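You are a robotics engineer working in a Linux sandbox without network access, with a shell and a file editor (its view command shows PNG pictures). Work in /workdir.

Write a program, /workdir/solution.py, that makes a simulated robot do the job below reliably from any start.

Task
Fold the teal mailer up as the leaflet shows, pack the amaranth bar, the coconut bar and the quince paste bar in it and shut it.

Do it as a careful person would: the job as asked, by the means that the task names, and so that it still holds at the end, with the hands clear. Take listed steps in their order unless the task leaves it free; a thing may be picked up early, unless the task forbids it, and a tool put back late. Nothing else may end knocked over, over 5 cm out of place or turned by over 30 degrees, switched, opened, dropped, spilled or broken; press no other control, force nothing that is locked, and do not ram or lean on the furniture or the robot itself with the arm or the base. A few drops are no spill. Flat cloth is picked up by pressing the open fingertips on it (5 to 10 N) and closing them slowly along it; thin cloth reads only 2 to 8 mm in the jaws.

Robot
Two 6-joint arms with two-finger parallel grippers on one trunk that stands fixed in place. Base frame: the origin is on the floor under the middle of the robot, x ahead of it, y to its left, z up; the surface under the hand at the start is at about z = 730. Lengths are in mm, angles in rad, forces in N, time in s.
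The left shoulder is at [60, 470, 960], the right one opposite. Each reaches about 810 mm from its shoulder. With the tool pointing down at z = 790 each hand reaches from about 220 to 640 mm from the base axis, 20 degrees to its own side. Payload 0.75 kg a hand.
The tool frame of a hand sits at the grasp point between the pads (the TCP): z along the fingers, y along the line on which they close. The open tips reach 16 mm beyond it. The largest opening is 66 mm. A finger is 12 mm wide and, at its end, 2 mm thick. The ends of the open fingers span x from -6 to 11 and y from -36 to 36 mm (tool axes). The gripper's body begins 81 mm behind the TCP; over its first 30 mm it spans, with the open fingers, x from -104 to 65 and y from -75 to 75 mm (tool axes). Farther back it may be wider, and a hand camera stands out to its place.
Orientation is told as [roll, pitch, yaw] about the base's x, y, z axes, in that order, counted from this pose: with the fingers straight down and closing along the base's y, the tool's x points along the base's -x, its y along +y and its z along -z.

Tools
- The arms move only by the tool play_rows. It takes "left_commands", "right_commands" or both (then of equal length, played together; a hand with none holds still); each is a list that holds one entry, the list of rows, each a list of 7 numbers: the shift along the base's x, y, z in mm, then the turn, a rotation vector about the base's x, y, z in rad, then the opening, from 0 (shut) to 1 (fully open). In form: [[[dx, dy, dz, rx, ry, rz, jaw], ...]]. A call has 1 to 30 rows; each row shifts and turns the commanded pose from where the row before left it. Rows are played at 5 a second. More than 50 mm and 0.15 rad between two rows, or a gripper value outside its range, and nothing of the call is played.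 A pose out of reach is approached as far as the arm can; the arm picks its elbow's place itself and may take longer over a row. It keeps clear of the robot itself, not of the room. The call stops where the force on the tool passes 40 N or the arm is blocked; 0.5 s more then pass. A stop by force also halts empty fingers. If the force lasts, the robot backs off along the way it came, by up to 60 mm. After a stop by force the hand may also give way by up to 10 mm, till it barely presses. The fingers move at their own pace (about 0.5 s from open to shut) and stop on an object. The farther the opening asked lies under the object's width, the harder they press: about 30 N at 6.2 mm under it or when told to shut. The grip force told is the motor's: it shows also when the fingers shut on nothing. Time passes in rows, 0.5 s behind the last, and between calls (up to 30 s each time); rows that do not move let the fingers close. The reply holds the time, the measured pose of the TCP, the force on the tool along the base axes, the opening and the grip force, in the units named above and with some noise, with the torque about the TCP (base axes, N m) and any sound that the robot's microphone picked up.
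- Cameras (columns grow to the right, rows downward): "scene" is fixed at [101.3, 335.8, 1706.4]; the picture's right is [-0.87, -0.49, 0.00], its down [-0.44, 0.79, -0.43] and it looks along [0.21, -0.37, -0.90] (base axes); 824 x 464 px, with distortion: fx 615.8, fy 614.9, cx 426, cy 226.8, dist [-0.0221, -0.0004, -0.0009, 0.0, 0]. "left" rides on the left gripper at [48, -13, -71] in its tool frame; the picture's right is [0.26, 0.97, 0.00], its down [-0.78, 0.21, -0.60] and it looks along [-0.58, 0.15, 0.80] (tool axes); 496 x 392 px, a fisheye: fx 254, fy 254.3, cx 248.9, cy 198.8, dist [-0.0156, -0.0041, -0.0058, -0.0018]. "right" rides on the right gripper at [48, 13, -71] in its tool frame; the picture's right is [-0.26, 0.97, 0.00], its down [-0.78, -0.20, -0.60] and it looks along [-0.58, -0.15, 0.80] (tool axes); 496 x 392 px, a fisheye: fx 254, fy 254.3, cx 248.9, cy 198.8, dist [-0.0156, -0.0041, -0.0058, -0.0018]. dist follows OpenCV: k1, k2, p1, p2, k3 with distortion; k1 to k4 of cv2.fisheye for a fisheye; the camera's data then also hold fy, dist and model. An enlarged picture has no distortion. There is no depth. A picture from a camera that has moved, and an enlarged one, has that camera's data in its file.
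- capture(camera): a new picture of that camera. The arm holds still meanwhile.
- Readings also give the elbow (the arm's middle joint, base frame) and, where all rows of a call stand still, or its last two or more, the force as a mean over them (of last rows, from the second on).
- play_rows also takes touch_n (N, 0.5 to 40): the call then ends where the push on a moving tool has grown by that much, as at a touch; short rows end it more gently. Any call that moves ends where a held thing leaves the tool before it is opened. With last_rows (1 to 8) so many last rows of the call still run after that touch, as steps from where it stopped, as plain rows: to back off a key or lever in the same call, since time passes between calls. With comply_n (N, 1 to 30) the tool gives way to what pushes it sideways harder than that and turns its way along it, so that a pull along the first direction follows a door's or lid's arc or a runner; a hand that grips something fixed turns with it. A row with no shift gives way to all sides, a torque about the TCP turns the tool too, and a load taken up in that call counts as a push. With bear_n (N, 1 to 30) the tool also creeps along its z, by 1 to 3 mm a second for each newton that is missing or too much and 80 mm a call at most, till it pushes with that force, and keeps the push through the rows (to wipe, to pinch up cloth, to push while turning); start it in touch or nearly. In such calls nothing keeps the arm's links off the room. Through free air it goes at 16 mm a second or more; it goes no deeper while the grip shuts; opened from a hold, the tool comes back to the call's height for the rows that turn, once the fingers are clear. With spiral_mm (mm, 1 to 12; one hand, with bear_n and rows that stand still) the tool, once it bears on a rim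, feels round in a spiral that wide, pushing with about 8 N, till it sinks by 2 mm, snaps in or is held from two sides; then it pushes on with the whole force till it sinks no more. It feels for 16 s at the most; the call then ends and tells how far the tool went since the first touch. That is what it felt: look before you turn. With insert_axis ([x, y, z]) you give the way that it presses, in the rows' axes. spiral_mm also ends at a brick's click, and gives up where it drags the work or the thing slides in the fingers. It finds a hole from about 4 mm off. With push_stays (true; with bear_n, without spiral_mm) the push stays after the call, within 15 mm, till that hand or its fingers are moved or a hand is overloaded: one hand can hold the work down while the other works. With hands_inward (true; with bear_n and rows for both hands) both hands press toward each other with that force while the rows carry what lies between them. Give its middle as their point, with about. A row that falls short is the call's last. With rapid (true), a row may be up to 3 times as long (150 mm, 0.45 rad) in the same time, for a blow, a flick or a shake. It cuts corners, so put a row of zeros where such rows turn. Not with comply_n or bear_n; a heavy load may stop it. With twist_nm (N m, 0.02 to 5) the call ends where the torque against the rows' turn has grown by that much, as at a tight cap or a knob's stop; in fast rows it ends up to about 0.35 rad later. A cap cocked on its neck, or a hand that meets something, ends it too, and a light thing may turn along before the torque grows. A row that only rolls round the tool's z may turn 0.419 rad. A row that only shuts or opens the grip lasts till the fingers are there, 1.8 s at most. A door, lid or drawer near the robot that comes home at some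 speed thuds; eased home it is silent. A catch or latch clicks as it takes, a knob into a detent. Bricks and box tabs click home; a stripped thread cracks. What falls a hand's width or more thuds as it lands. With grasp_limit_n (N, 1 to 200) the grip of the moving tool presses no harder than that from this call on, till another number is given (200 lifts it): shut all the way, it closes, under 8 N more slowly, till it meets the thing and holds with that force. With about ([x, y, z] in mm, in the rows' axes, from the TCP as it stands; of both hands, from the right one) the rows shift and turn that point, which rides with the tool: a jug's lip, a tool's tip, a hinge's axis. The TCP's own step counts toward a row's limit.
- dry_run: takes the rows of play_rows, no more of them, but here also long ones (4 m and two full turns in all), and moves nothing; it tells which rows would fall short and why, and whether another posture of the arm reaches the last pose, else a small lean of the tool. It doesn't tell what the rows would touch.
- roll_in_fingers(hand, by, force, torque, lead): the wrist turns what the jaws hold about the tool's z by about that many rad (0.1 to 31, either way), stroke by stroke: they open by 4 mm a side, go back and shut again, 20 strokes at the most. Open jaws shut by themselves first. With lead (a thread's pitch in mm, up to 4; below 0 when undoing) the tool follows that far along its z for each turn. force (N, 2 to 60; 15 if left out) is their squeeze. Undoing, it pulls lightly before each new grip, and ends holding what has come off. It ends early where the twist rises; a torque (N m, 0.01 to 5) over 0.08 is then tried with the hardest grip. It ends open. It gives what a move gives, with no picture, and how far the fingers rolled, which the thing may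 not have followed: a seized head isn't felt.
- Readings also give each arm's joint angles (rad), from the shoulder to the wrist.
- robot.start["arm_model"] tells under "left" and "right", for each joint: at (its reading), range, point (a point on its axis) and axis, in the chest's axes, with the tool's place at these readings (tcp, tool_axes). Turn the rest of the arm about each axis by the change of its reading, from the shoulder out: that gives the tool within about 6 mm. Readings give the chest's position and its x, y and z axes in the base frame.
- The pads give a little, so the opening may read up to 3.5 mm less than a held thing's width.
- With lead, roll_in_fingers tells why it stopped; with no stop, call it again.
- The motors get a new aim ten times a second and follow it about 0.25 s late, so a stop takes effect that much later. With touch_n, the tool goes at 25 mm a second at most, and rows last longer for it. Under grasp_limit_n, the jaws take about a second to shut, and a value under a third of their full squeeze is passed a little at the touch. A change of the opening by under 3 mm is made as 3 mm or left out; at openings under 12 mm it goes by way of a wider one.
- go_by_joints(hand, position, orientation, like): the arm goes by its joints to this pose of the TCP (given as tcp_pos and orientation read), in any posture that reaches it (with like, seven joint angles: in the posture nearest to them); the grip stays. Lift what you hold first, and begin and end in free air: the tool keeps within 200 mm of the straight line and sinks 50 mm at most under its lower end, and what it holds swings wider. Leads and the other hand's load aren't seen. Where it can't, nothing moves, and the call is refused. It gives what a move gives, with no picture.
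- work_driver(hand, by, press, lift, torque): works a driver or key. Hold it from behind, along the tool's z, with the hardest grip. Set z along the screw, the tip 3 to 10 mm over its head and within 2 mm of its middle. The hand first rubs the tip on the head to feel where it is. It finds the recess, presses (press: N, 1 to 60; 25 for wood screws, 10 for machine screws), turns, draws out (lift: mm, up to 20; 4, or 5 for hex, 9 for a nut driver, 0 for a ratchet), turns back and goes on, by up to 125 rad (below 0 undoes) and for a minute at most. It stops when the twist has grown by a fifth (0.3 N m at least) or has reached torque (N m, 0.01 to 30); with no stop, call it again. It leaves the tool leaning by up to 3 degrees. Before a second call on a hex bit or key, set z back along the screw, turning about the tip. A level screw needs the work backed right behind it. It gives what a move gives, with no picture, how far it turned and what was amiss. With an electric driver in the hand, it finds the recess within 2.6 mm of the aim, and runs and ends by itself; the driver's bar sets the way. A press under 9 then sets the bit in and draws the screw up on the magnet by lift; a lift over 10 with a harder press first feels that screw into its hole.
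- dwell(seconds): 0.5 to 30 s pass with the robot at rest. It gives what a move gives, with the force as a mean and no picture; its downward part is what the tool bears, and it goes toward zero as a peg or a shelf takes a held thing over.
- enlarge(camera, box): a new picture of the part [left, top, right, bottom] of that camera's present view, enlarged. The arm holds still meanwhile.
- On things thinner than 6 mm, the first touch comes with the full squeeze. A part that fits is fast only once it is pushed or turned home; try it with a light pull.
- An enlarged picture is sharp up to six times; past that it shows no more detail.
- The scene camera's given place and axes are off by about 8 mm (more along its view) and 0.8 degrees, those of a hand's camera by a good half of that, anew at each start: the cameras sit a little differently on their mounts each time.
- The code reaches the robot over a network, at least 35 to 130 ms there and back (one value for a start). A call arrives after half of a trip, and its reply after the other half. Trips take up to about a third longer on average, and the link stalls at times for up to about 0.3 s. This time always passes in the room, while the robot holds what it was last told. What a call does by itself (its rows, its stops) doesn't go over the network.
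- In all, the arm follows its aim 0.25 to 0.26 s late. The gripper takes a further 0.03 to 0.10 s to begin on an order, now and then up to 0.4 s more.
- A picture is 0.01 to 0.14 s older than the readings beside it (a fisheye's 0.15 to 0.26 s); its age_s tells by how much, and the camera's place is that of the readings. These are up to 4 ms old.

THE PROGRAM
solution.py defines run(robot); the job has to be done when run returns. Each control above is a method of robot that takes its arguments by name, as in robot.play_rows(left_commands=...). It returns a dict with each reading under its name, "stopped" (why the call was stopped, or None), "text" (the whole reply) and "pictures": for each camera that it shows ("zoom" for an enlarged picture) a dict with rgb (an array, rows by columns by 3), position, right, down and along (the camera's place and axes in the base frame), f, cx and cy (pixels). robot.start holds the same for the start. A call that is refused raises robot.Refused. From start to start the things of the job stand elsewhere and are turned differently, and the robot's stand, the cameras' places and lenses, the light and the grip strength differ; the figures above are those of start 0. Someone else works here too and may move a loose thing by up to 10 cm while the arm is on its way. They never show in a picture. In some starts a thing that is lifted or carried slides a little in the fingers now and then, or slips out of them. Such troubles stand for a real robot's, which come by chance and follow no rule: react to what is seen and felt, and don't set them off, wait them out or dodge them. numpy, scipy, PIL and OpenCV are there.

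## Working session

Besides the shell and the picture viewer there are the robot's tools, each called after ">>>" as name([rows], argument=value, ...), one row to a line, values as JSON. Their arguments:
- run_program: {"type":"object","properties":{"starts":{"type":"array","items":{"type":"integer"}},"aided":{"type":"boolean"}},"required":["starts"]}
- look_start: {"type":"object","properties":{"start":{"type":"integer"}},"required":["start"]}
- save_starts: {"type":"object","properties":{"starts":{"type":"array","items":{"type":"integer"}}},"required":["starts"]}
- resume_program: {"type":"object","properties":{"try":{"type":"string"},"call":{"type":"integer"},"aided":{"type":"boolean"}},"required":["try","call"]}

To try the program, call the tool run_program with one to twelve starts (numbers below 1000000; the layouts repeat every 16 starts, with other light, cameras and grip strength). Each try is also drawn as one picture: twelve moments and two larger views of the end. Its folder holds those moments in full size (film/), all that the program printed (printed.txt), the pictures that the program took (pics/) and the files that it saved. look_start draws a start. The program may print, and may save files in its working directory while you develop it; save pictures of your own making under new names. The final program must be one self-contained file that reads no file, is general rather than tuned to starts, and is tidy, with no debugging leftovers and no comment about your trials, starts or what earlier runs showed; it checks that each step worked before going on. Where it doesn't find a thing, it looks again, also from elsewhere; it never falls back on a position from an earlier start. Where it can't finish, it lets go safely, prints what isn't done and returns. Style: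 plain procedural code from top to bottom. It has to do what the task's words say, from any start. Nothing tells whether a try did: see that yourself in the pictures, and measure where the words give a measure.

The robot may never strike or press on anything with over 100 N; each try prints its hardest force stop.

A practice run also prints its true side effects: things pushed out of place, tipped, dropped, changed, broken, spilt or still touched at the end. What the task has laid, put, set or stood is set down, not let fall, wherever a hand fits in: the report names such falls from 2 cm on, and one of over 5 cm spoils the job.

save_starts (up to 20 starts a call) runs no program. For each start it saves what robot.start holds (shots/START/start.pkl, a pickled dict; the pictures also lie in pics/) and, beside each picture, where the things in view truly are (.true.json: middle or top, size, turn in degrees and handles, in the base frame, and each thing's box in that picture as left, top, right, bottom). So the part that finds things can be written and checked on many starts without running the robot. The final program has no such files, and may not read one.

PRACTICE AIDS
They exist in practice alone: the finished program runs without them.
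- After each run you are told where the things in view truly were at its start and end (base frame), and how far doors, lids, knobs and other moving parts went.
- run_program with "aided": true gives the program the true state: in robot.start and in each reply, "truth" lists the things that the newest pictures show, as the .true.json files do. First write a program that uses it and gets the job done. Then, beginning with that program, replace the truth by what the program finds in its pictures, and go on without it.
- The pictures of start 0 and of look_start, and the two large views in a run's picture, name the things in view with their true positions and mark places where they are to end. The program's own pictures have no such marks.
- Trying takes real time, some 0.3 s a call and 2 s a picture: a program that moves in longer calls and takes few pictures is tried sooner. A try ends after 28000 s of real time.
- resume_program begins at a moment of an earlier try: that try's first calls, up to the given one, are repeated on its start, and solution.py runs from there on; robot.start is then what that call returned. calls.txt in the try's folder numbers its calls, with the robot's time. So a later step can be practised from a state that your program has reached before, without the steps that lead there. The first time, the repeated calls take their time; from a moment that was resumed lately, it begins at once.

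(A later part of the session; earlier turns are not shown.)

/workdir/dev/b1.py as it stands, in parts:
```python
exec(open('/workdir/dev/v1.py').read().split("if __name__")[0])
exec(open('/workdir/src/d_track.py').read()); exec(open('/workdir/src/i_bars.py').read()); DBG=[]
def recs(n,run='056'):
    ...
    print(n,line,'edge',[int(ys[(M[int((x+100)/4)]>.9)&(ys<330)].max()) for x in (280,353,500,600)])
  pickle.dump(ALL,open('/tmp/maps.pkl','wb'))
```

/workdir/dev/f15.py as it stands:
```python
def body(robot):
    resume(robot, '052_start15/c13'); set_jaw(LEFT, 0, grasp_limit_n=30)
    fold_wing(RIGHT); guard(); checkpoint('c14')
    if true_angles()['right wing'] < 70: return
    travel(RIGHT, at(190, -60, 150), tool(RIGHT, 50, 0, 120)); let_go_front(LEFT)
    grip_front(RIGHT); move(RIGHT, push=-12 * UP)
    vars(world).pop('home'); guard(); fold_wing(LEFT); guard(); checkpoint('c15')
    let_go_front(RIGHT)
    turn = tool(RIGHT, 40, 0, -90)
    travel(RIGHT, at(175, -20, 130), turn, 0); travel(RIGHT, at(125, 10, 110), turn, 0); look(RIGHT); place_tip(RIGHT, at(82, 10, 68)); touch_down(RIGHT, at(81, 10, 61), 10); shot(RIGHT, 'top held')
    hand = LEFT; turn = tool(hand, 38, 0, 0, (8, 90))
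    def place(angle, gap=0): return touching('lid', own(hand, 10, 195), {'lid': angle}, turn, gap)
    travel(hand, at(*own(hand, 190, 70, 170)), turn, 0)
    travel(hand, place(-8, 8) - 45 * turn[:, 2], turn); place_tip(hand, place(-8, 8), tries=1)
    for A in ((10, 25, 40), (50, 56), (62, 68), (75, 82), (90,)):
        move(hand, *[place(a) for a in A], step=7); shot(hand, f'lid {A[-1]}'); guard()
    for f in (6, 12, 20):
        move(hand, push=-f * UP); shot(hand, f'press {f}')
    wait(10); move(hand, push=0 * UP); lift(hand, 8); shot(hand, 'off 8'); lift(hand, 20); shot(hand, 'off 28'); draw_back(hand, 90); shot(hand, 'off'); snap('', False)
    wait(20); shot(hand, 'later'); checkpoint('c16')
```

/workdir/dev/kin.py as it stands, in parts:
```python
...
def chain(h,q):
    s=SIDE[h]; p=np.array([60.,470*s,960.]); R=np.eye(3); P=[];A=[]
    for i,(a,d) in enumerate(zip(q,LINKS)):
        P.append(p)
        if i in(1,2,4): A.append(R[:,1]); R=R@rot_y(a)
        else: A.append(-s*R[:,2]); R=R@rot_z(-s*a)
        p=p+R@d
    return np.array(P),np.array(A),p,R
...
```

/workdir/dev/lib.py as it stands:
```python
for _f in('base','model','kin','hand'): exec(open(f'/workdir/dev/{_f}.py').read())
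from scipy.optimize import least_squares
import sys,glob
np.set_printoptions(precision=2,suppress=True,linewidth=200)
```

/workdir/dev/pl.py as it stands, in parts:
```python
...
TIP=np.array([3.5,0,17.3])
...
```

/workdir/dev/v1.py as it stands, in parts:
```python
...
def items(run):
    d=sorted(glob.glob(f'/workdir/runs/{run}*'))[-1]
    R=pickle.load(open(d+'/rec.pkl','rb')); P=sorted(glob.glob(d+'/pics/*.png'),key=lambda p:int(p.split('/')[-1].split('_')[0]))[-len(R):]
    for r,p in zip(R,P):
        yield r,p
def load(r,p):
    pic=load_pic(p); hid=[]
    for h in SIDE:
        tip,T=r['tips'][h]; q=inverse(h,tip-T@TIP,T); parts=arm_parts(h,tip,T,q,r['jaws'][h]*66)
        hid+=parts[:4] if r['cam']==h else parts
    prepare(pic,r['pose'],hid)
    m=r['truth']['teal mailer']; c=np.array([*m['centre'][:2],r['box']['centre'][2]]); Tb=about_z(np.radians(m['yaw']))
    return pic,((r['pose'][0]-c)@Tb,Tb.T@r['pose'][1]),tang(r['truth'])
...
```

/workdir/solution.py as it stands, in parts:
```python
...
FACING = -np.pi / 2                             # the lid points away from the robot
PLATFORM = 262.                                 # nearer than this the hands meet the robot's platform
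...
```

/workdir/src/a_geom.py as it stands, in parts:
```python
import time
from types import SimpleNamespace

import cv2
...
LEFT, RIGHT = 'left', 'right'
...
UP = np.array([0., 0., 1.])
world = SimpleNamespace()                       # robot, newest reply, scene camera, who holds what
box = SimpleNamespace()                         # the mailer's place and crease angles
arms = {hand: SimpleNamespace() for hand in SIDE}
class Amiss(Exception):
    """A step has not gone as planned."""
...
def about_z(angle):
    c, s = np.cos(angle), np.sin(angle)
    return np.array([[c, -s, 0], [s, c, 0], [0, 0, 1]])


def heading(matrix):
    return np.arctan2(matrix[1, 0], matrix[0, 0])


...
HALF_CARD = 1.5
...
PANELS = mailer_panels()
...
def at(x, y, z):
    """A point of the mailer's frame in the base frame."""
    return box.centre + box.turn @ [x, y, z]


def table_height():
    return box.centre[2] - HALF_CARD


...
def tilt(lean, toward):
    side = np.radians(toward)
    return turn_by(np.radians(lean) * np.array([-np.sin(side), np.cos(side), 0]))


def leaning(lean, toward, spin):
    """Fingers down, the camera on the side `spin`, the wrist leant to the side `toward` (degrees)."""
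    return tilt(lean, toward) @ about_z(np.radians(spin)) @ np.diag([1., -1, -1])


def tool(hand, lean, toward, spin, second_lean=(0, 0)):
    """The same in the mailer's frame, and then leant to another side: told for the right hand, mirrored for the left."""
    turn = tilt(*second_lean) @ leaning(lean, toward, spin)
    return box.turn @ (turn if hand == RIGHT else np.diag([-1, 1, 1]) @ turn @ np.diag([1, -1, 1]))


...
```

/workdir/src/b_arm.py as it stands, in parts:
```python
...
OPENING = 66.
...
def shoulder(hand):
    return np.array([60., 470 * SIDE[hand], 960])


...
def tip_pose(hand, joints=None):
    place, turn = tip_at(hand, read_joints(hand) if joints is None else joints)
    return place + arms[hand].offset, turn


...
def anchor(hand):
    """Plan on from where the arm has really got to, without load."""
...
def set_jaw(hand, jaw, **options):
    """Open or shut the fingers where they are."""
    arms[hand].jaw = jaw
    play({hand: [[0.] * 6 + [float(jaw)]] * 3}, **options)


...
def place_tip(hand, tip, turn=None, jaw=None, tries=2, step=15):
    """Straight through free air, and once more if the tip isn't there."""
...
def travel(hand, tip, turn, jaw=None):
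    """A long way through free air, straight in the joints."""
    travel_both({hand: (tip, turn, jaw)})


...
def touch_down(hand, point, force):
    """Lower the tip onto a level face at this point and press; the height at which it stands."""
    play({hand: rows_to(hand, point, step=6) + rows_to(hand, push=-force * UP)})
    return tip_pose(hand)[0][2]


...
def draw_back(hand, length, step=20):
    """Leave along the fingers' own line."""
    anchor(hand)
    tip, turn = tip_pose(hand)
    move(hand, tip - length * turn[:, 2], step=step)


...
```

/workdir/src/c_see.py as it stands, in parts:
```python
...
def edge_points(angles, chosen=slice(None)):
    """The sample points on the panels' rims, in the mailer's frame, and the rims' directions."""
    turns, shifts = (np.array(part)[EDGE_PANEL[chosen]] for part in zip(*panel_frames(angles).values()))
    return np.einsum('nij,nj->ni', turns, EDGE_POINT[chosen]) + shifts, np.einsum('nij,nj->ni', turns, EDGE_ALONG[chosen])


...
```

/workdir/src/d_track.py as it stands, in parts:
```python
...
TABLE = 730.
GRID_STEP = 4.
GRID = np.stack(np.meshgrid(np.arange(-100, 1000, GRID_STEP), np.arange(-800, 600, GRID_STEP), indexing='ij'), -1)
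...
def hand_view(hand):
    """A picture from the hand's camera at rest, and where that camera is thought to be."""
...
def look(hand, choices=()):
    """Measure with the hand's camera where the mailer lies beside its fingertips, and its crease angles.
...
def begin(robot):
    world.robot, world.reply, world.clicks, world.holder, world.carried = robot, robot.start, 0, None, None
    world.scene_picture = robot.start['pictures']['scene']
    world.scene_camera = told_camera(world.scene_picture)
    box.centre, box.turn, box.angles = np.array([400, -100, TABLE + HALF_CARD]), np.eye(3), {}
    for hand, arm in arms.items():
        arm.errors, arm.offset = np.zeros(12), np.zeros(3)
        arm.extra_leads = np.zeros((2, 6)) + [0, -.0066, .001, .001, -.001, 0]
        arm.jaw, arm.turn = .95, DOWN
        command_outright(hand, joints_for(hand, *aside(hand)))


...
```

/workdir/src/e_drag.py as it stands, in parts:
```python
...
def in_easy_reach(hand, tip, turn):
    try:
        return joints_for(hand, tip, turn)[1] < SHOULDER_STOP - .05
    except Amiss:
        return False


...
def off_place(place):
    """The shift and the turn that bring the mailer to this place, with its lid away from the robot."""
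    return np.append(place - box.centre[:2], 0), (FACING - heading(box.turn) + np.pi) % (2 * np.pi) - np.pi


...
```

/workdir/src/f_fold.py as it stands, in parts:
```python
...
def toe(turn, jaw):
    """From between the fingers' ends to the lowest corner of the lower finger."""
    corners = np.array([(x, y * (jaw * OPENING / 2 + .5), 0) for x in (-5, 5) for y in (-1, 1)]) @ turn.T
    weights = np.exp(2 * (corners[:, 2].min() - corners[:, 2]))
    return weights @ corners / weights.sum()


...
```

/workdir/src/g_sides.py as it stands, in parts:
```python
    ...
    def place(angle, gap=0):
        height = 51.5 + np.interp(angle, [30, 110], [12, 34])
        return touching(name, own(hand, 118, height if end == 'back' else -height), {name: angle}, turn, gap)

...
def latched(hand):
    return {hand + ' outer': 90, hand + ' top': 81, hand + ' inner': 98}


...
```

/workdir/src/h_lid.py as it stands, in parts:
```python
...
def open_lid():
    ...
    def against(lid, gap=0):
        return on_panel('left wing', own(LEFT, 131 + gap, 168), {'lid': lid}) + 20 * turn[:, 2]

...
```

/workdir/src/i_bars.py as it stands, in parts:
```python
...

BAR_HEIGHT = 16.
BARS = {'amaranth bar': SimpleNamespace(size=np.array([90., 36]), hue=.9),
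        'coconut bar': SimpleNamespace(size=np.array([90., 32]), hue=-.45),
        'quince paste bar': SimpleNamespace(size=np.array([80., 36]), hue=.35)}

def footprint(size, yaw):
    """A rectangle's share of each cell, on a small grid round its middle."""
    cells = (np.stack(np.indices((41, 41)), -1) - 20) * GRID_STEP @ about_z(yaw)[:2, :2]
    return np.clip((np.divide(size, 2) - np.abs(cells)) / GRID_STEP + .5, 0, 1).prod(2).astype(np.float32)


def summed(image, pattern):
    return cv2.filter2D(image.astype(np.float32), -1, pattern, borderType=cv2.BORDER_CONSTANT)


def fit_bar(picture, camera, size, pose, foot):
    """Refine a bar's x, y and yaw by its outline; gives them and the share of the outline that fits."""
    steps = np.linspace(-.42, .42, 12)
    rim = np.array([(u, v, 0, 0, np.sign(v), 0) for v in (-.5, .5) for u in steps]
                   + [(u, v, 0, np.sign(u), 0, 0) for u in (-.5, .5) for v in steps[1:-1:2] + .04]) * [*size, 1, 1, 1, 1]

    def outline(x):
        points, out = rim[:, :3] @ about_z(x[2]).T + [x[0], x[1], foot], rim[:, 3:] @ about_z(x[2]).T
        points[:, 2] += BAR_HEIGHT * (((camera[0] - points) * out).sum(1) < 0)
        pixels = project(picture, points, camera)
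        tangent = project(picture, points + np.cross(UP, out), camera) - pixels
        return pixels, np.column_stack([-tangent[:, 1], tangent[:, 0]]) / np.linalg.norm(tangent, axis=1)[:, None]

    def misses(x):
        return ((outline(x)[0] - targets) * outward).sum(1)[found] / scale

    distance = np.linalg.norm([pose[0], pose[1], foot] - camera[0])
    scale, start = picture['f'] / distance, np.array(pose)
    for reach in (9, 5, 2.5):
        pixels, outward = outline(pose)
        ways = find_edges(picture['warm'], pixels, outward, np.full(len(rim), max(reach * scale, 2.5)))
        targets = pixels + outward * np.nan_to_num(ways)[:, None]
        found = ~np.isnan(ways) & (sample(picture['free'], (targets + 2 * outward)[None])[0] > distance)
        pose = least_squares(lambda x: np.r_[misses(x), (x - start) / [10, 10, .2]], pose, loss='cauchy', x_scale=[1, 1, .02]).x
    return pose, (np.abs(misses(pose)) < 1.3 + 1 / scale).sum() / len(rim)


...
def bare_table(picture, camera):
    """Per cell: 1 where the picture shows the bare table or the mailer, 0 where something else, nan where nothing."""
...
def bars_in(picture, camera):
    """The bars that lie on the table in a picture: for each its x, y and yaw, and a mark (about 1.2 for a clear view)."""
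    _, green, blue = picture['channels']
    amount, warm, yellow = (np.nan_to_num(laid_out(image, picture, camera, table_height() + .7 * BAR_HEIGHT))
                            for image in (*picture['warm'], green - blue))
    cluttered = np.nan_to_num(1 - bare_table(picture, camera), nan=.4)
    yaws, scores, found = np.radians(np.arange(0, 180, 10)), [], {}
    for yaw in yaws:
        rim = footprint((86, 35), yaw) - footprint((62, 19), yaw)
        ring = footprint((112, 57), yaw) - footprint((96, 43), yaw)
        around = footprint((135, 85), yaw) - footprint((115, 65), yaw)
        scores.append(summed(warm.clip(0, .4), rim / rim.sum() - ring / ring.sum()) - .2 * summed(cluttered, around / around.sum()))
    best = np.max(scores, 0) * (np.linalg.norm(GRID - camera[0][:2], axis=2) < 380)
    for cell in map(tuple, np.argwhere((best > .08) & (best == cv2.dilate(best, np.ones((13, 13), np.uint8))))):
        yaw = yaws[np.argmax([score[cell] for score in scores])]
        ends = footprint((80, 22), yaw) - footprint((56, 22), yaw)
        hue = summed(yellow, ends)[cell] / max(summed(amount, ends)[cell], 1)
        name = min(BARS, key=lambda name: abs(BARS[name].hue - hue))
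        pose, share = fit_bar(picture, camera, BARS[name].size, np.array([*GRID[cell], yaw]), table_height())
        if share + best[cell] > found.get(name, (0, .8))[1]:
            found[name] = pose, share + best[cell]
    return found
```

```bash
cd /workdir; sed -n '/^def boxes/,/^def _pp/p' dev/pl.py; cat > src/j_pack.py <<'E'


def find_bars(names):
    """Look over the table beside the mailer till these bars are seen; gives their poses and the cells of bare table."""
    found, maps = {}, []
    for x, y, spin in OUTLOOKS:
        travel(LEFT, np.array([x, y, 990.]), leaning(0, 0, spin), 1)
        picture, camera = hand_view(LEFT)
        maps.append(bare_table(picture, camera))
        for name, (pose, mark) in bars_in(picture, camera).items():
            if name in names and mark > found.get(name, (0, 0))[1]:
                found[name] = pose, mark
        if len(maps) > 1 and all(found.get(name, (0, 0))[1] > 1.05 for name in names):
            break
    for name in names:
        if name not in found:
            raise Amiss(f'the {name} is not to be seen')
    return {name: pose for name, (pose, _) in found.items()}, table_top(maps)


def table_top(maps):
    """The largest bare patch in these maps, with what lies on it."""
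    bare = np.nansum(maps, 0) > .6 * np.isfinite(maps).sum(0)
    bare = cv2.morphologyEx(bare.astype(np.uint8), cv2.MORPH_OPEN, np.ones((7, 7), np.uint8))
    labels = cv2.connectedComponents(cv2.morphologyEx(bare, cv2.MORPH_CLOSE, np.ones((3, 3), np.uint8)))[1]
    return labels == np.bincount(labels[labels > 0], minlength=1).argmax()


# ---------------------------------------------------------------- moving the bars

OPEN_BOX = {'front': 86, 'back': 90, 'lid': -42, 'tuck': 85, 'left wing': 95, 'right wing': 95,
            **latched(LEFT), **latched(RIGHT), **{name: 90 for name in PANELS if 'ear' in name}}
OPEN_BOX_POINTS = edge_points(OPEN_BOX)[0][::5] @ about_z(FACING).T + [*PACK_PLACE, TABLE]
LEVEL_LEANS = (22, 32, 40)                      # how far the hand may lean to set a bar on the floor, on one bar, on two
GRIP_HEIGHT = 4.5                               # of the fingertips over a bar's underside


def cells_under(polygons):
    cells = np.zeros(GRID.shape[:2], np.uint8)
    for polygon in polygons:
        cv2.fillPoly(cells, [np.round((polygon - GRID[0, 0])[:, ::-1] / GRID_STEP).astype(np.int32)], 1)
    return cells > 0


def rectangle(pose, size):
    return pose[:2] + np.array([(-.5, -.5), (.5, -.5), (.5, .5), (-.5, .5)]) * size @ about_z(pose[2])[:2, :2].T


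def work_zone():
    """The cells that the blank will cover on its way, and the fingers beside its left edge."""
    stations = [(*box.centre[:2], FACING - off_place(TUCK_PLACE)[1]), (*TUCK_PLACE, FACING), (*FRONT_PLACE, FACING)]
    poses = np.vstack([np.linspace(start, end, 16) for start, end in zip(stations, stations[1:])])
    return cells_under([pose[:2] + panel.outline @ about_z(pose[2])[:2, :2].T for pose in poses for panel in PANELS.values()]
                       + [rectangle(np.append(FRONT_PLACE + (-27, 222), 0), (36, 40))])


def bar_turn(pose, lean, side_lean=0):
    """The hand across a bar, leant along it and beside it towards the shoulder."""
    home = np.degrees(np.arctan2(*(shoulder(LEFT)[:2] - pose[:2])[::-1]))
    along, across = (home + (np.degrees(pose[2]) + turn - home + 90) % 180 - 90 for turn in (0, 90))
    return tilt(side_lean, across) @ leaning(lean, along, along)


def grip_point(place, turn, foot):
    """Where the fingertips are when they hold a bar whose middle is over this place."""
    return np.array([*place[:2], foot + GRIP_HEIGHT]) + turn[:, 2] * [4, 4, 0] - toe(turn, .55) * UP * .5


def can_take(pose, turn, obstacles):
    tip = grip_point(pose, turn, TABLE)
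    near = (obstacles - tip) @ turn + TIP
    return (in_easy_reach(LEFT, tip, turn) and in_easy_reach(LEFT, tip - 90 * turn[:, 2], turn)
            and not any(((near > low) & (near < high)).all(1).any() for low, high in HAND_ROOM))


HAND_ROOM = [((-32, -62, -90), (32, 62, 0)), ((-36, -92, -200), (36, 92, -62)), ((-128, -45, -200), (78, 45, -60))]


def packing_lean(pose):
    """The least lean at which a bar can be taken beside the open box and set down in it."""
    return next((lean for lean in range(14, 41, 4) if can_take(pose, bar_turn(pose, lean), OPEN_BOX_POINTS)), 99)


def parking_pose(name, bars, table, zone, limit, turn):
    """A free place from which the bar can be packed later, as close to what is around as may be."""
    size, others = BARS[name].size, [(pose, BARS[other].size) for other, pose in bars.items() if other != name]
    room = table | cells_under([rectangle(bars[name], size + 24)])
    barred = zone | ~room | (GRID[..., 0] < PLATFORM) | cells_under([rectangle(pose, extent + (0, 24)) for pose, extent in others])
    places = []
    for yaw in np.radians(np.arange(0, 180, 15)):
        snug = summed(barred, footprint(size + 50, yaw))
        places += [(snug[tuple(cell)], *GRID[tuple(cell)], yaw)
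                   for cell in np.argwhere(summed(barred, footprint(size + 22, yaw)) < 1)]
    for _, *pose in sorted(places, reverse=True)[:1500]:
        pose = np.array(pose)
        if packing_lean(pose) <= limit:
            turned = about_z(heading(bar_turn(pose, 0)) - heading(bar_turn(bars[name], 0))) @ turn
            if can_take(pose, turned, obstacle_points()):
                return pose, turned
    return None


def obstacle_points():
    return edge_points(box.angles)[0][::5] @ box.turn.T + box.centre


def next_move(bars, table, zone, limits):
    """A bar that is in the way or can't be packed as it lies: its name, the hand's turn, its new pose and turn."""
    leans = {name: 100 if (zone & cells_under([rectangle(pose, BARS[name].size + 12)])).any() else packing_lean(pose)
             for name, pose in bars.items()}
    wrong = [(name, limit) for name, limit in zip(sorted(bars, key=leans.get), limits) if leans[name] > limit]
    for name, limit in wrong:
        for lean, side_lean in [(lean, side_lean) for side_lean in (0, 7, 14) for lean in range(0, 41, 8)]:
            turn = bar_turn(bars[name], lean, side_lean)
            if can_take(bars[name], turn, obstacle_points()):
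                goal = parking_pose(name, bars, table, zone, limit, turn)
                if goal:
                    return name, turn, *goal
                break
    if wrong:
        raise Amiss(f'there is no way to bring the {wrong[0][0]} to a handy place')
    return None
E
sed -i 's/^BAR_HEIGHT = 16\./BAR_HEIGHT = 16.\nOUTLOOKS = [(440, 130, 90), (440, 220, 90), (320, 170, 130), (470, 50, 110), (300, 40, 150)]     # x, y and the camera'"'"'s side/' src/i_bars.py
cat > dev/pk.py <<'E'
import glob,pickle,sys
exec(''.join(open(f).read() for f in sorted(glob.glob('/workdir/src/[a-j]_*.py'))))
L={0:(243,-29,-93),1:(412,-172,-144),2:(337,-115,-56),3:(349,-111,-68),4:(347,-99,-66),5:(339,-106,-55),6:(335,-59,-71),7:(331,-114,-60),8:(353,-95,-106),9:(394,-193,-84),10:(424,-62,160),11:(365,-45,-114),12:(313,-87,-76),13:(391,-138,-117),14:(438,-93,-130),15:(295,-44,-120)}
B="0 (468,235,36)(345,233,-76)(437,145,-8); 1 (414,87,-7)(298,120,11)(559,105,-37); 2 (429,137,8)(301,150,9)(605,141,-95); 3 (469,162,-83)(371,143,134)(570,154,21); 4 (437,149,-96)(350,193,164)(604,192,-162); 5 (634,163,-57)(284,167,32)(518,150,-32); 6 (461,186,88)(308,216,-100)(589,168,136); 7 (432,159,-179)(312,124,-46)(577,141,-154); 8 (435,161,-10)(302,189,3)(572,83,-107); 9 (535,47,80)(418,49,-9)(642,87,117); 10 (550,112,-71)(402,129,141)(631,82,107); 11 (546,122,-85)(341,176,-9)(637,127,133); 12 (416,150,25)(271,211,-177)(523,119,-54); 13 (449,93,7)(302,123,-92)(443,161,-13); 14 (334,78,-100)(259,122,108)(597,139,160); 15 (446,205,-85)(249,225,-98)(563,185,134)"
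B={int(t.split()[0]):eval(t.split()[1].replace(')(','),(')) for t in B.split(';')}
MAPS=pickle.load(open('/tmp/maps.pkl','rb'))
for a in arms.values(): a.errors,a.offset=np.zeros(12),np.zeros(3)
ims=[]
for n in range(16):
    box.centre=np.array([*L[n][:2],731.5]); box.turn=about_z(np.radians(L[n][2])); box.angles={}
    bars={k:np.array([x,y,np.radians(a)]) for k,(x,y,a) in zip(BARS,B[n])}; b0=dict(bars)
    table=table_top([MAPS[n]]) if n in MAPS else (GRID[...,1]<(280 if n in(6,15) else 236))&(GRID[...,0]<660)&(GRID[...,0]>190)
    zone=work_zone(); line=''; t=time.time()
    try:
        for _ in range(6):
            m=next_move(bars,table,zone,LEVEL_LEANS)
            if not m: break
            name,turn,pose,turned=m; table=table|cells_under([rectangle(bars[name],BARS[name].size+24)]); bars[name]=pose
            line+=f' {name[0]}(lean {np.degrees(np.arccos(-turn[2,2])):.0f})->{pose[0]:.0f},{pose[1]:.0f},{np.degrees(pose[2]):.0f}'
    except Amiss as e: line+=' FAIL '+str(e)[29:40]
    print(n,line,[packing_lean(p) for p in bars.values()],'%.1fs'%(time.time()-t))
    im=np.dstack([table*200]*3).astype(np.uint8); im[zone]=im[zone]//2+np.uint8([60,60,0])
    for k,c in zip(BARS,((0,220,220),(200,100,255),(0,0,255))):
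        im[cells_under([rectangle(b0[k],BARS[k].size)])&~cells_under([rectangle(b0[k],BARS[k].size-12)])]=c; im[cells_under([rectangle(bars[k],BARS[k].size)])]=c
    im=cv2.resize(im[::-1,::-1][60:215,60:240],None,fx=2,fy=2,interpolation=0); cv2.putText(im,str(n),(5,20),0,.7,(0,255,0),2); ims.append(im)
cv2.imwrite('/tmp/pk.png',np.vstack([np.hstack(ims[i:i+4]) for i in range(0,16,4)]))
E
python3 dev/pk.py
```

```text
def boxes(h):
    s=-SIDE[h]
    return np.array([[-21,21,-75,75,-98,-73],[-40,30,-22,22,-135,-85],[-114,-62,-24,24,-137,-94],[-65,-38,-15,15,-134,-110],[42,64,13*s-13,13*s+13,-92,-70],[20,45,7*s-8,7*s+8,-90,-82],[-32,32,-32,32,-200,-135],[-45,45,-45,45,-255,-200]],float)
BN=['rail','motor','housing','bracket','cube','stalk','wrist','wrist2']
def body_d(h,q):
    B=boxes(h); d=np.maximum(B[None,:,0::2]-q[:,None],q[:,None]-B[None,:,1::2])
    return np.linalg.norm(np.maximum(d,0),axis=2)+np.minimum(d.max(2),0)
def fing_d(q,w,s):
    a=17.3-q[:,2]; ac=np.clip(a,0,90); y=q[:,1]*s-w/2
    dx=np.maximum((np.maximum(-1.55-.339*ac,-26)-q[:,0])*.95,(q[:,0]-np.minimum(8.5+.209*ac+np.clip(ac-52,0,10),30))*.98)
    dy=np.maximum(np.minimum(.088*ac,6)-y,(y-np.minimum(1+.408*ac,27))*.93); dz=np.maximum(-a,a-90)
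    d=np.column_stack([dx,dy,dz]); return np.linalg.norm(np.maximum(d,0),axis=1)+np.minimum(d.max(1),0)
def _pp():
0  c(lean 0)->588,220,90 q(lean 0)->316,252,15 [14, 14, 14] 0.4s
1  a(lean 0)->480,124,75 FAIL coconut bar [26, 14, 14] 1.1s
2  q(lean 25)->424,204,0 a(lean 0)->524,204,0 c(lean 0)->484,144,0 [14, 14, 14] 0.7s
3  FAIL coconut bar [14, 14, 14] 0.9s
4  a(lean 0)->460,204,0 c(lean 0)->484,144,0 [14, 14, 14] 1.1s
5  c(lean 0)->436,208,0 [22, 14, 14] 0.2s
6  [14, 14, 14] 0.0s
7  a(lean 0)->428,212,0 c(lean 0)->532,212,0 [14, 14, 14] 0.4s
8  a(lean 0)->540,204,0 c(lean 0)->436,200,0 q(lean 16)->480,140,0 [14, 14, 14] 0.7s
9  q(lean 41)->460,132,90 a(lean 17)->552,156,0 FAIL coconut bar [14, 99, 22] 1.2s
10  a(lean 8)->556,124,90 FAIL quince past [14, 14, 99] 2.8s
11  c(lean 0)->500,196,0 [14, 14, 26] 0.2s
12  a(lean 0)->432,204,0 [14, 14, 14] 0.5s
13  a(lean 0)->548,196,0 q(lean 0)->448,196,0 c(lean 0)->512,136,0 [14, 14, 14] 1.7s
14  c(lean 0)->488,140,165 FAIL amaranth ba [22, 14, 14] 2.0s
15  [14, 14, 14] 0.0s
```

View /tmp/pk.png

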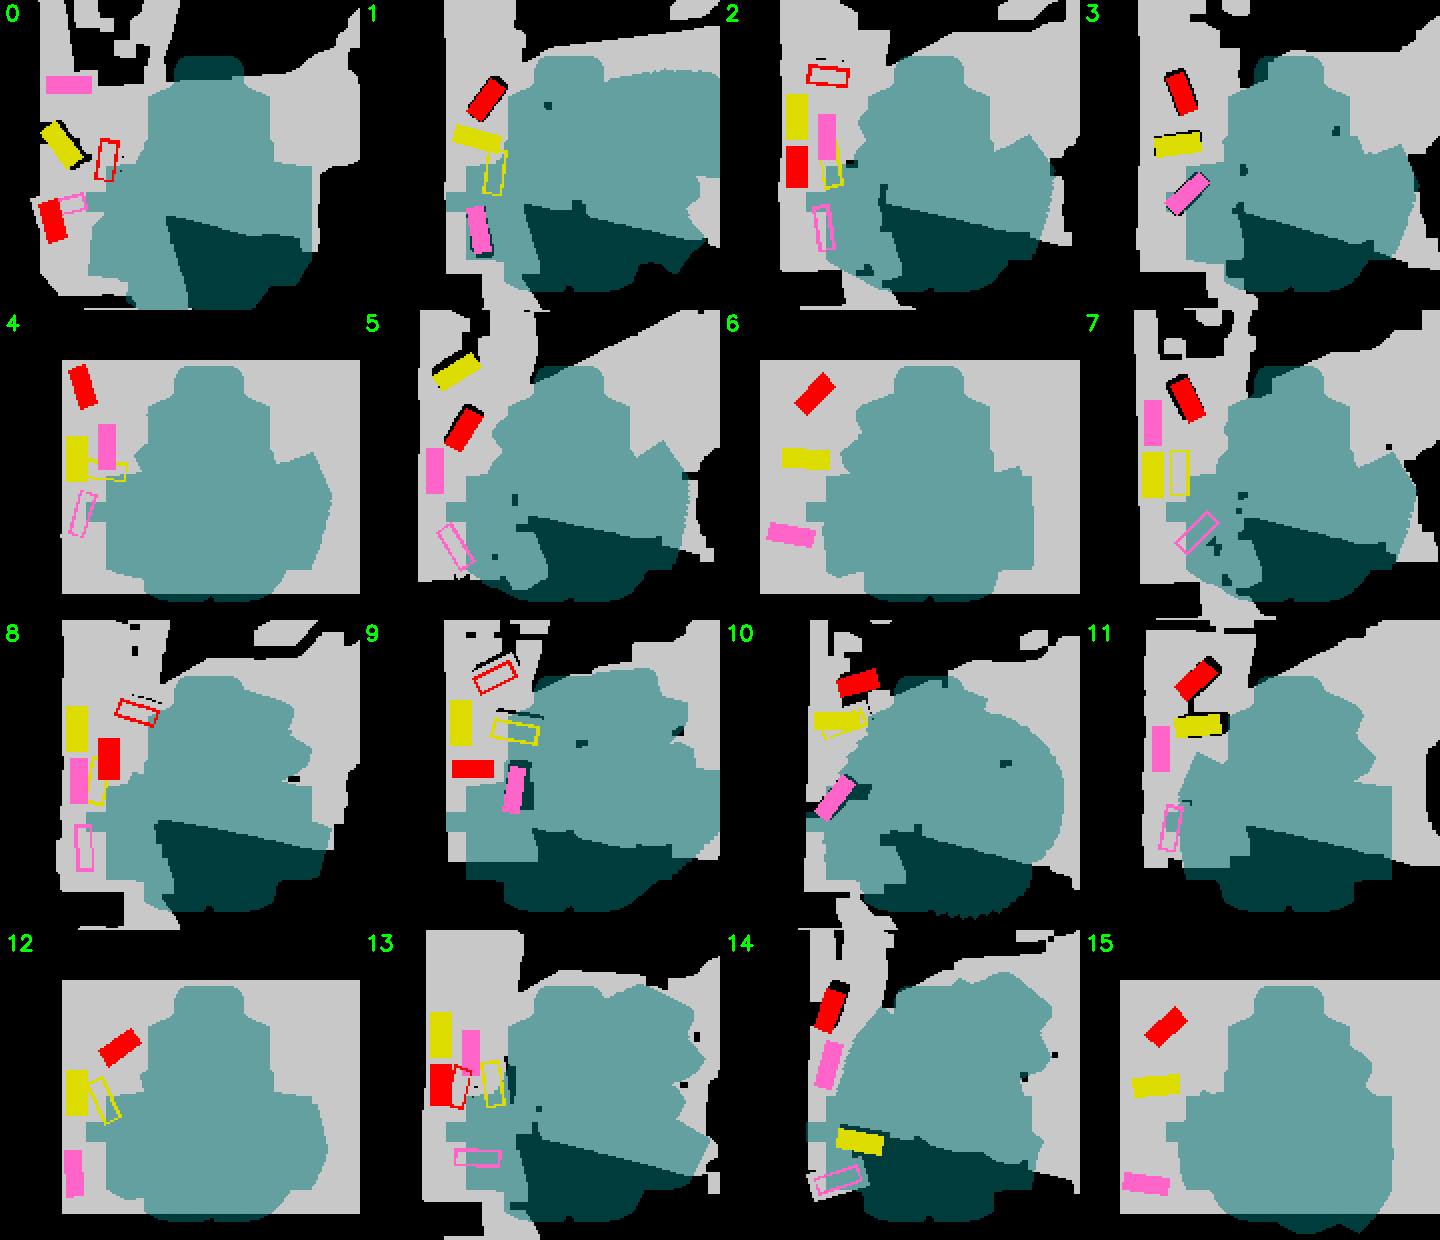

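```bash
cd /workdir; python3 - <<'E'
s=open('src/i_bars.py').read()
s=s.replace('''def fit_bar(picture, camera, size, pose, foot):
    """Refine a bar's x, y and yaw by its outline; gives them and the share of the outline that fits."""''','''def fit_bar(picture, camera, size, pose, level):
    """Refine the x, y and yaw of a bar that lies on `level` others; gives them and the share of its outline that fits."""''')
s=s.replace("+ [x[0], x[1], foot], rim","+ [x[0], x[1], table_height()], rim").replace("points[:, 2] += BAR_HEIGHT * (((","points[:, 2] += (level + 1) * BAR_HEIGHT * (((")
s=s.replace("[pose[0], pose[1], foot] - camera[0]","[pose[0], pose[1], table_height()] - camera[0]")
s=s.replace("np.array([*GRID[cell], yaw]), table_height())","np.array([*GRID[cell], yaw]), level_of(name))")
s=s.replace("for reach in (9, 5, 2.5):","for reach in (9 + 5 * level, 5, 2.5):")
s=s.replace("def footprint(",'''def level_of(name):
    """How many bars lie under this one."""
    return 1 + level_of(world.set_on[name]) if name in world.set_on else 0


def footprint(''')
open('src/i_bars.py','w').write(s)
s=open('src/d_track.py').read()
s=s.replace("    world.robot, world.reply, world.clicks, world.holder, world.carried = robot, robot.start, 0, None, None\n","    world.robot, world.reply, world.clicks = robot, robot.start, 0\n    world.holder, world.carried, world.set_on, world.packed = None, None, {}, []\n")
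open('src/d_track.py','w').write(s)
s=open('src/j_pack.py').read()
s=s[:s.index('def grip_point')].replace("def find_bars(names):\n    \"\"\"Look over the table beside the mailer till these bars are seen; gives their poses and the cells of bare table.\"\"\"\n    found, maps = {}, []",
"def find_bars():\n    \"\"\"Look over the table till all bars that lie open are seen; gives their poses and the cells of bare table.\"\"\"\n    names, found, maps = [name for name in BARS if name not in [*world.packed, *world.set_on.values()]], {}, []")
s=s.replace("GRIP_HEIGHT = 4.5 ","HAND_ROOM = [((-32, -62, -90), (32, 62, 0)), ((-36, -92, -200), (36, 92, -62)), ((-128, -45, -200), (78, 45, -60))]\nGRIP_HEIGHT = 4.5 ")
s+='''def grip_point(place, turn, level):
    """Where the fingertips are when they hold a bar whose middle is over this place."""
    foot = np.array([*place[:2], table_height() + level * BAR_HEIGHT + GRIP_HEIGHT])
    return foot + turn[:, 2] * [4, 4, 0] - toe(turn, .55) * UP / 2


def can_take(pose, turn, obstacles, level=0):
    tip = grip_point(pose, turn, level)
    near = (obstacles - tip) @ turn + TIP
    return (in_easy_reach(LEFT, tip, turn) and in_easy_reach(LEFT, tip - 90 * turn[:, 2], turn)
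            and not any(((near > low) & (near < high)).all(1).any() for low, high in HAND_ROOM))


def packing_lean(pose):
    """The least lean at which a bar can be taken beside the open box and set down in it."""
    return next((lean for lean in range(14, 41, 2) if can_take(pose, bar_turn(pose, lean), OPEN_BOX_POINTS)), 99)


def free_places(name, bars, table, zone, limit):
    """Poses outside the zone from which a bar can be packed with no more than this lean, the snuggest first."""
    size, places = BARS[name].size, []
    barred = (zone | ~(table | cells_under([rectangle(bars[name], size + 24)])) | (GRID[..., 0] < PLATFORM)
              | cells_under([rectangle(bars[other], BARS[other].size + (8, 30)) for other in bars if other != name]))
    for yaw in np.radians(np.arange(0, 180, 15)):
        snug, free = summed(barred, footprint(size + 50, yaw)), summed(barred, footprint(size + 26, yaw)) < 1
        places += [(snug[cell], *GRID[cell], yaw) for cell in zip(*np.nonzero(free))
                   if np.linalg.norm(GRID[cell] - shoulder(LEFT)[:2]) < 670]
    return (np.array(pose) for _, *pose in sorted(places, reverse=True)[:600] if packing_lean(np.array(pose)) <= limit)


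def carrying_turns(name, pose, goal, level):
    """The least leant turns with which the hand can take a bar and set it down at the goal, or None."""
    obstacles = edge_points(box.angles)[0][::5] @ box.turn.T + box.centre
    spin = about_z(heading(bar_turn(goal, 0)) - heading(bar_turn(pose, 0)))
    for side_lean in (0, 7, 14):
        for lean in range(0, 41, 8):
            turn = bar_turn(pose, lean, side_lean)
            if can_take(pose, turn, obstacles, level_of(name)) and can_take(goal, spin @ turn, obstacles, level):
                return turn, spin @ turn
    return None


def sight_bar(name, pose, turn):
    """Look at a bar from where the hand will come down on it; gives its exact pose."""
    travel(LEFT, grip_point(pose, turn, level_of(name)) - 90 * turn[:, 2], turn, None if world.carried else 1)
    arms[LEFT].offset = np.zeros(3)
    seen, mark = bars_in(*hand_view(LEFT)).get(name, (pose, 0))
    seen[2] = pose[2] + (seen[2] - pose[2] + np.pi / 2) % np.pi - np.pi / 2
    saw_bar(name, seen, mark)  #D
    if not mark or np.linalg.norm(seen[:2] - pose[:2]) > 22 or abs(seen[2] - pose[2]) > .3:
        raise Amiss(f'the {name} is no longer where it was seen')
    return seen


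def take_bar(name, pose, turn):
    seen, width = sight_bar(name, pose, turn), BARS[name].size[1]
    turn = about_z(seen[2] - pose[2]) @ turn
    tip = grip_point(seen, turn, level_of(name))
    place_tip(LEFT, tip - 30 * turn[:, 2], turn, (width + 20) / OPENING, tries=1)
    place_tip(LEFT, tip)
    set_jaw(LEFT, 0, grasp_limit_n=6)
    bar_shot(name, 'gripped')  #D
    world.set_on.pop(name, None)
    if abs(world.reply['left_width'] - width) > 6:
        raise Amiss(f'the fingers have missed the {name}')
    world.carried = name


def check_load():
    if abs(world.reply['left_width'] - BARS[world.carried].size[1]) > 6:
        raise Amiss(f'the {world.carried} has slipped out of the fingers')


def set_down(tip):
    """Lower the carried bar till it stands, open the fingers a little and leave."""
    place_tip(LEFT, tip + 7 * UP, tries=1, step=10)
    check_load()
    touch_down(LEFT, tip, 3)
    bar_shot(world.carried, 'down')  #D
    set_jaw(LEFT, (world.reply['left_width'] + 9) / OPENING)
    name, world.carried = world.carried, None
    draw_back(LEFT, 90, 12)
    bar_shot(name, 'left')  #D


def move_bar(name, bars, goals):
    """Carry a bar to the first goal that can be reached: a pose, and the bar that lies there or None."""
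    for goal, under in goals:
        level = level_of(under) + 1 if under else 0
        turns = carrying_turns(name, bars[name], goal, level)
        if turns:
            break
    else:
        raise Amiss(f'there is no handy place for the {name}')
    if under:
        goal = sight_bar(under, goal, turns[1])
    take_bar(name, bars[name], turns[0])
    tip, height = grip_point(goal, turns[1], level), 16 + BAR_HEIGHT * (1 + max(map(level_of, BARS)))
    lift(LEFT, height, 12)
    move(LEFT, tip + (height - level * BAR_HEIGHT) * UP, turn=turns[1], step=16)
    set_down(tip)
    if under:
        world.set_on[name] = under


def clear_work_zone():
    """Set the bars that are in the blank's way aside: on the table where there is room, else on another bar."""
    zone = work_zone()
    for _ in range(2 * len(BARS)):
        bars, table = find_bars()
        in_way = [name for name in bars if (zone & cells_under([rectangle(bars[name], BARS[name].size + 10)])).any()]
        if not in_way:
            return stand_aside(LEFT)
        name = max(in_way, key=lambda name: bars[name][0])
        move_bar(name, bars, chain(((pose, None) for pose in free_places(name, bars, table, zone, LEVEL_LEANS[-1])),
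                                   [(bars[other], other) for other in bars if other not in in_way]))
    raise Amiss('bars are still in the way')


def take_next_bar(limit):
    """Take the bar that lies handiest; if it needs more lean than this, first bring it nearer."""
    for _ in range(3):
        bars, table = find_bars()
        name = min(bars, key=lambda name: packing_lean(bars[name]))
        lean = packing_lean(bars[name])
        if lean <= limit:
            take_bar(name, bars[name], bar_turn(bars[name], lean))
            return lean
        zone = cells_under([rectangle(np.append(box.centre[:2], 0), (420, 260))])
        move_bar(name, bars, ((pose, None) for pose in free_places(name, bars, table, zone, LEVEL_LEANS[0])))
    raise Amiss('no bar lies handy')


def pack_bar():
    """Set one more bar in the middle of the box, on those that are there."""
    level = len(world.packed)
    turn = tool(LEFT, take_next_bar(LEVEL_LEANS[level]), 0, 0)
    name = world.carried
    anchor(LEFT)
    tip = tip_pose(LEFT)[0]
    move(LEFT, np.array([*(tip - 40 * arms[LEFT].turn[:, 2])[:2], table_height() + 78]), step=14)
    move(LEFT, at(-150, -22, 78), turn=turn, step=16)
    check_load()
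    move(LEFT, at(-20, -22, 78), step=16)
    look(LEFT)
    turn = tool(LEFT, np.degrees(np.arccos(-turn[2, 2])), 0, 0)
    tip = grip_point(at(0, -2, 0), turn, level) + 2 * HALF_CARD * UP
    place_tip(LEFT, tip - (box.centre[2] + 66 - tip[2]) * turn[:, 2] / -turn[2, 2] * [.4, .4, 1], turn, tries=1)
    set_down(tip)
    world.packed.append(name)
    move(LEFT, at(-150, -22, 120), step=25)
'''
open('src/j_pack.py','w').write(s)
s=open('src/a_geom.py').read().replace("import time\n","import time\nfrom itertools import chain\n"); open('src/a_geom.py','w').write(s)
s=open('dev/pk.py').read()
i=s.index("    zone=work_zone()"); j=s.index("    print(n,line")
s=s[:i]+'''    zone=work_zone(); line=''; t=time.time(); world.set_on={}; world.packed=[]; world.carried=None
    def find_bars(): return {k:v for k,v in bars.items() if k not in [*world.packed,*world.set_on.values()]},table
    def sight_bar(n,p,t): return p
    def take_bar(name,pose,turn):
        global line,table
        world.carried=name; world.set_on.pop(name,None); line+=f' {name[0]}({np.degrees(np.arccos(-turn[2,2])):.0f})'; table=table|cells_under([rectangle(bars[name],BARS[name].size+24)])
    def lift(*a): pass
    def stand_aside(*a): pass
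    def move(h,tip,turn,step):
        global line
        bars[world.carried]=np.array([*tip[:2],heading(turn)]); line+=f'>{tip[0]:.0f},{tip[1]:.0f},{np.degrees(heading(turn)):.0f}'
    def set_down(t): pass
    try:
        clear_work_zone(); line+=f" {[k[0]+'/'+v[0] for k,v in world.set_on.items()]} |"; b1=dict(bars)
        box.centre=np.array([*PACK_PLACE,731.5]); box.turn=about_z(FACING); box.angles=OPEN_BOX
        for lim in LEVEL_LEANS: take_next_bar(lim); world.packed.append(world.carried)
    except Amiss as e: line+=' FAIL '+str(e); b1=bars
    bars=b1
'''+s[j:].replace(",[packing_lean(p) for p in bars.values()]","")
open('dev/pk.py','w').write(s)
E
python3 dev/pk.py
```

```text
0  q(8)>609,244,180 c(0)>320,248,180 [] | a(14) c(14) q(14) 0.4s
1  a(32)>650,152,180 c(32)>652,152,-180 ['c/a'] | q(14) c(30) a(30) 0.3s
2  a(0)>536,176,90 c(0)>472,176,90 [] | a(14) c(14) q(25)>318,124,177 q(14) 0.7s
3  c(32)>674,208,180 [] | a(14) q(14) c(28) 0.2s
4  a(0)>464,200,180 c(0)>488,136,180 [] | a(14) c(14) q(14) 1.0s
5  c(32)>605,79,135 [] | q(14) a(22) c(26) 0.2s
6  [] | a(14) c(14) q(14) 0.0s
7  a(0)>524,208,-180 c(0)>484,124,135 [] | a(14) c(14) q(14) 0.4s
8  q(16)>521,179,88 a(16)>592,175,90 c(0)>456,172,90 [] | a(14) c(14) q(14) 0.6s
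9  a(17)>485,152,178 c(0)>485,152,178 ['c/a'] | c(14) a(14) q(41)>331,124,174 q(14) 0.6s
10  a(8)>521,148,180 c(0)>521,148,180 ['c/a'] | c(14) a(14) q(35)>318,125,171 q(14) 0.7s
11  c(0)>468,200,180 [] | a(14) c(14) q(26) 0.2s
12  a(8)>601,200,-180 [] | a(14) c(14) q(14) 0.5s
13  a(0)>552,192,-180 q(24)>658,192,180 c(0)>444,196,180 [] | a(14) c(14) q(24) 0.6s
14  a(16)>598,139,160 c(16)>599,138,160 ['a/q', 'c/a'] | c(14) a(14) q(14) 0.4s
15  [] | a(14) c(14) q(14) 0.0s
```

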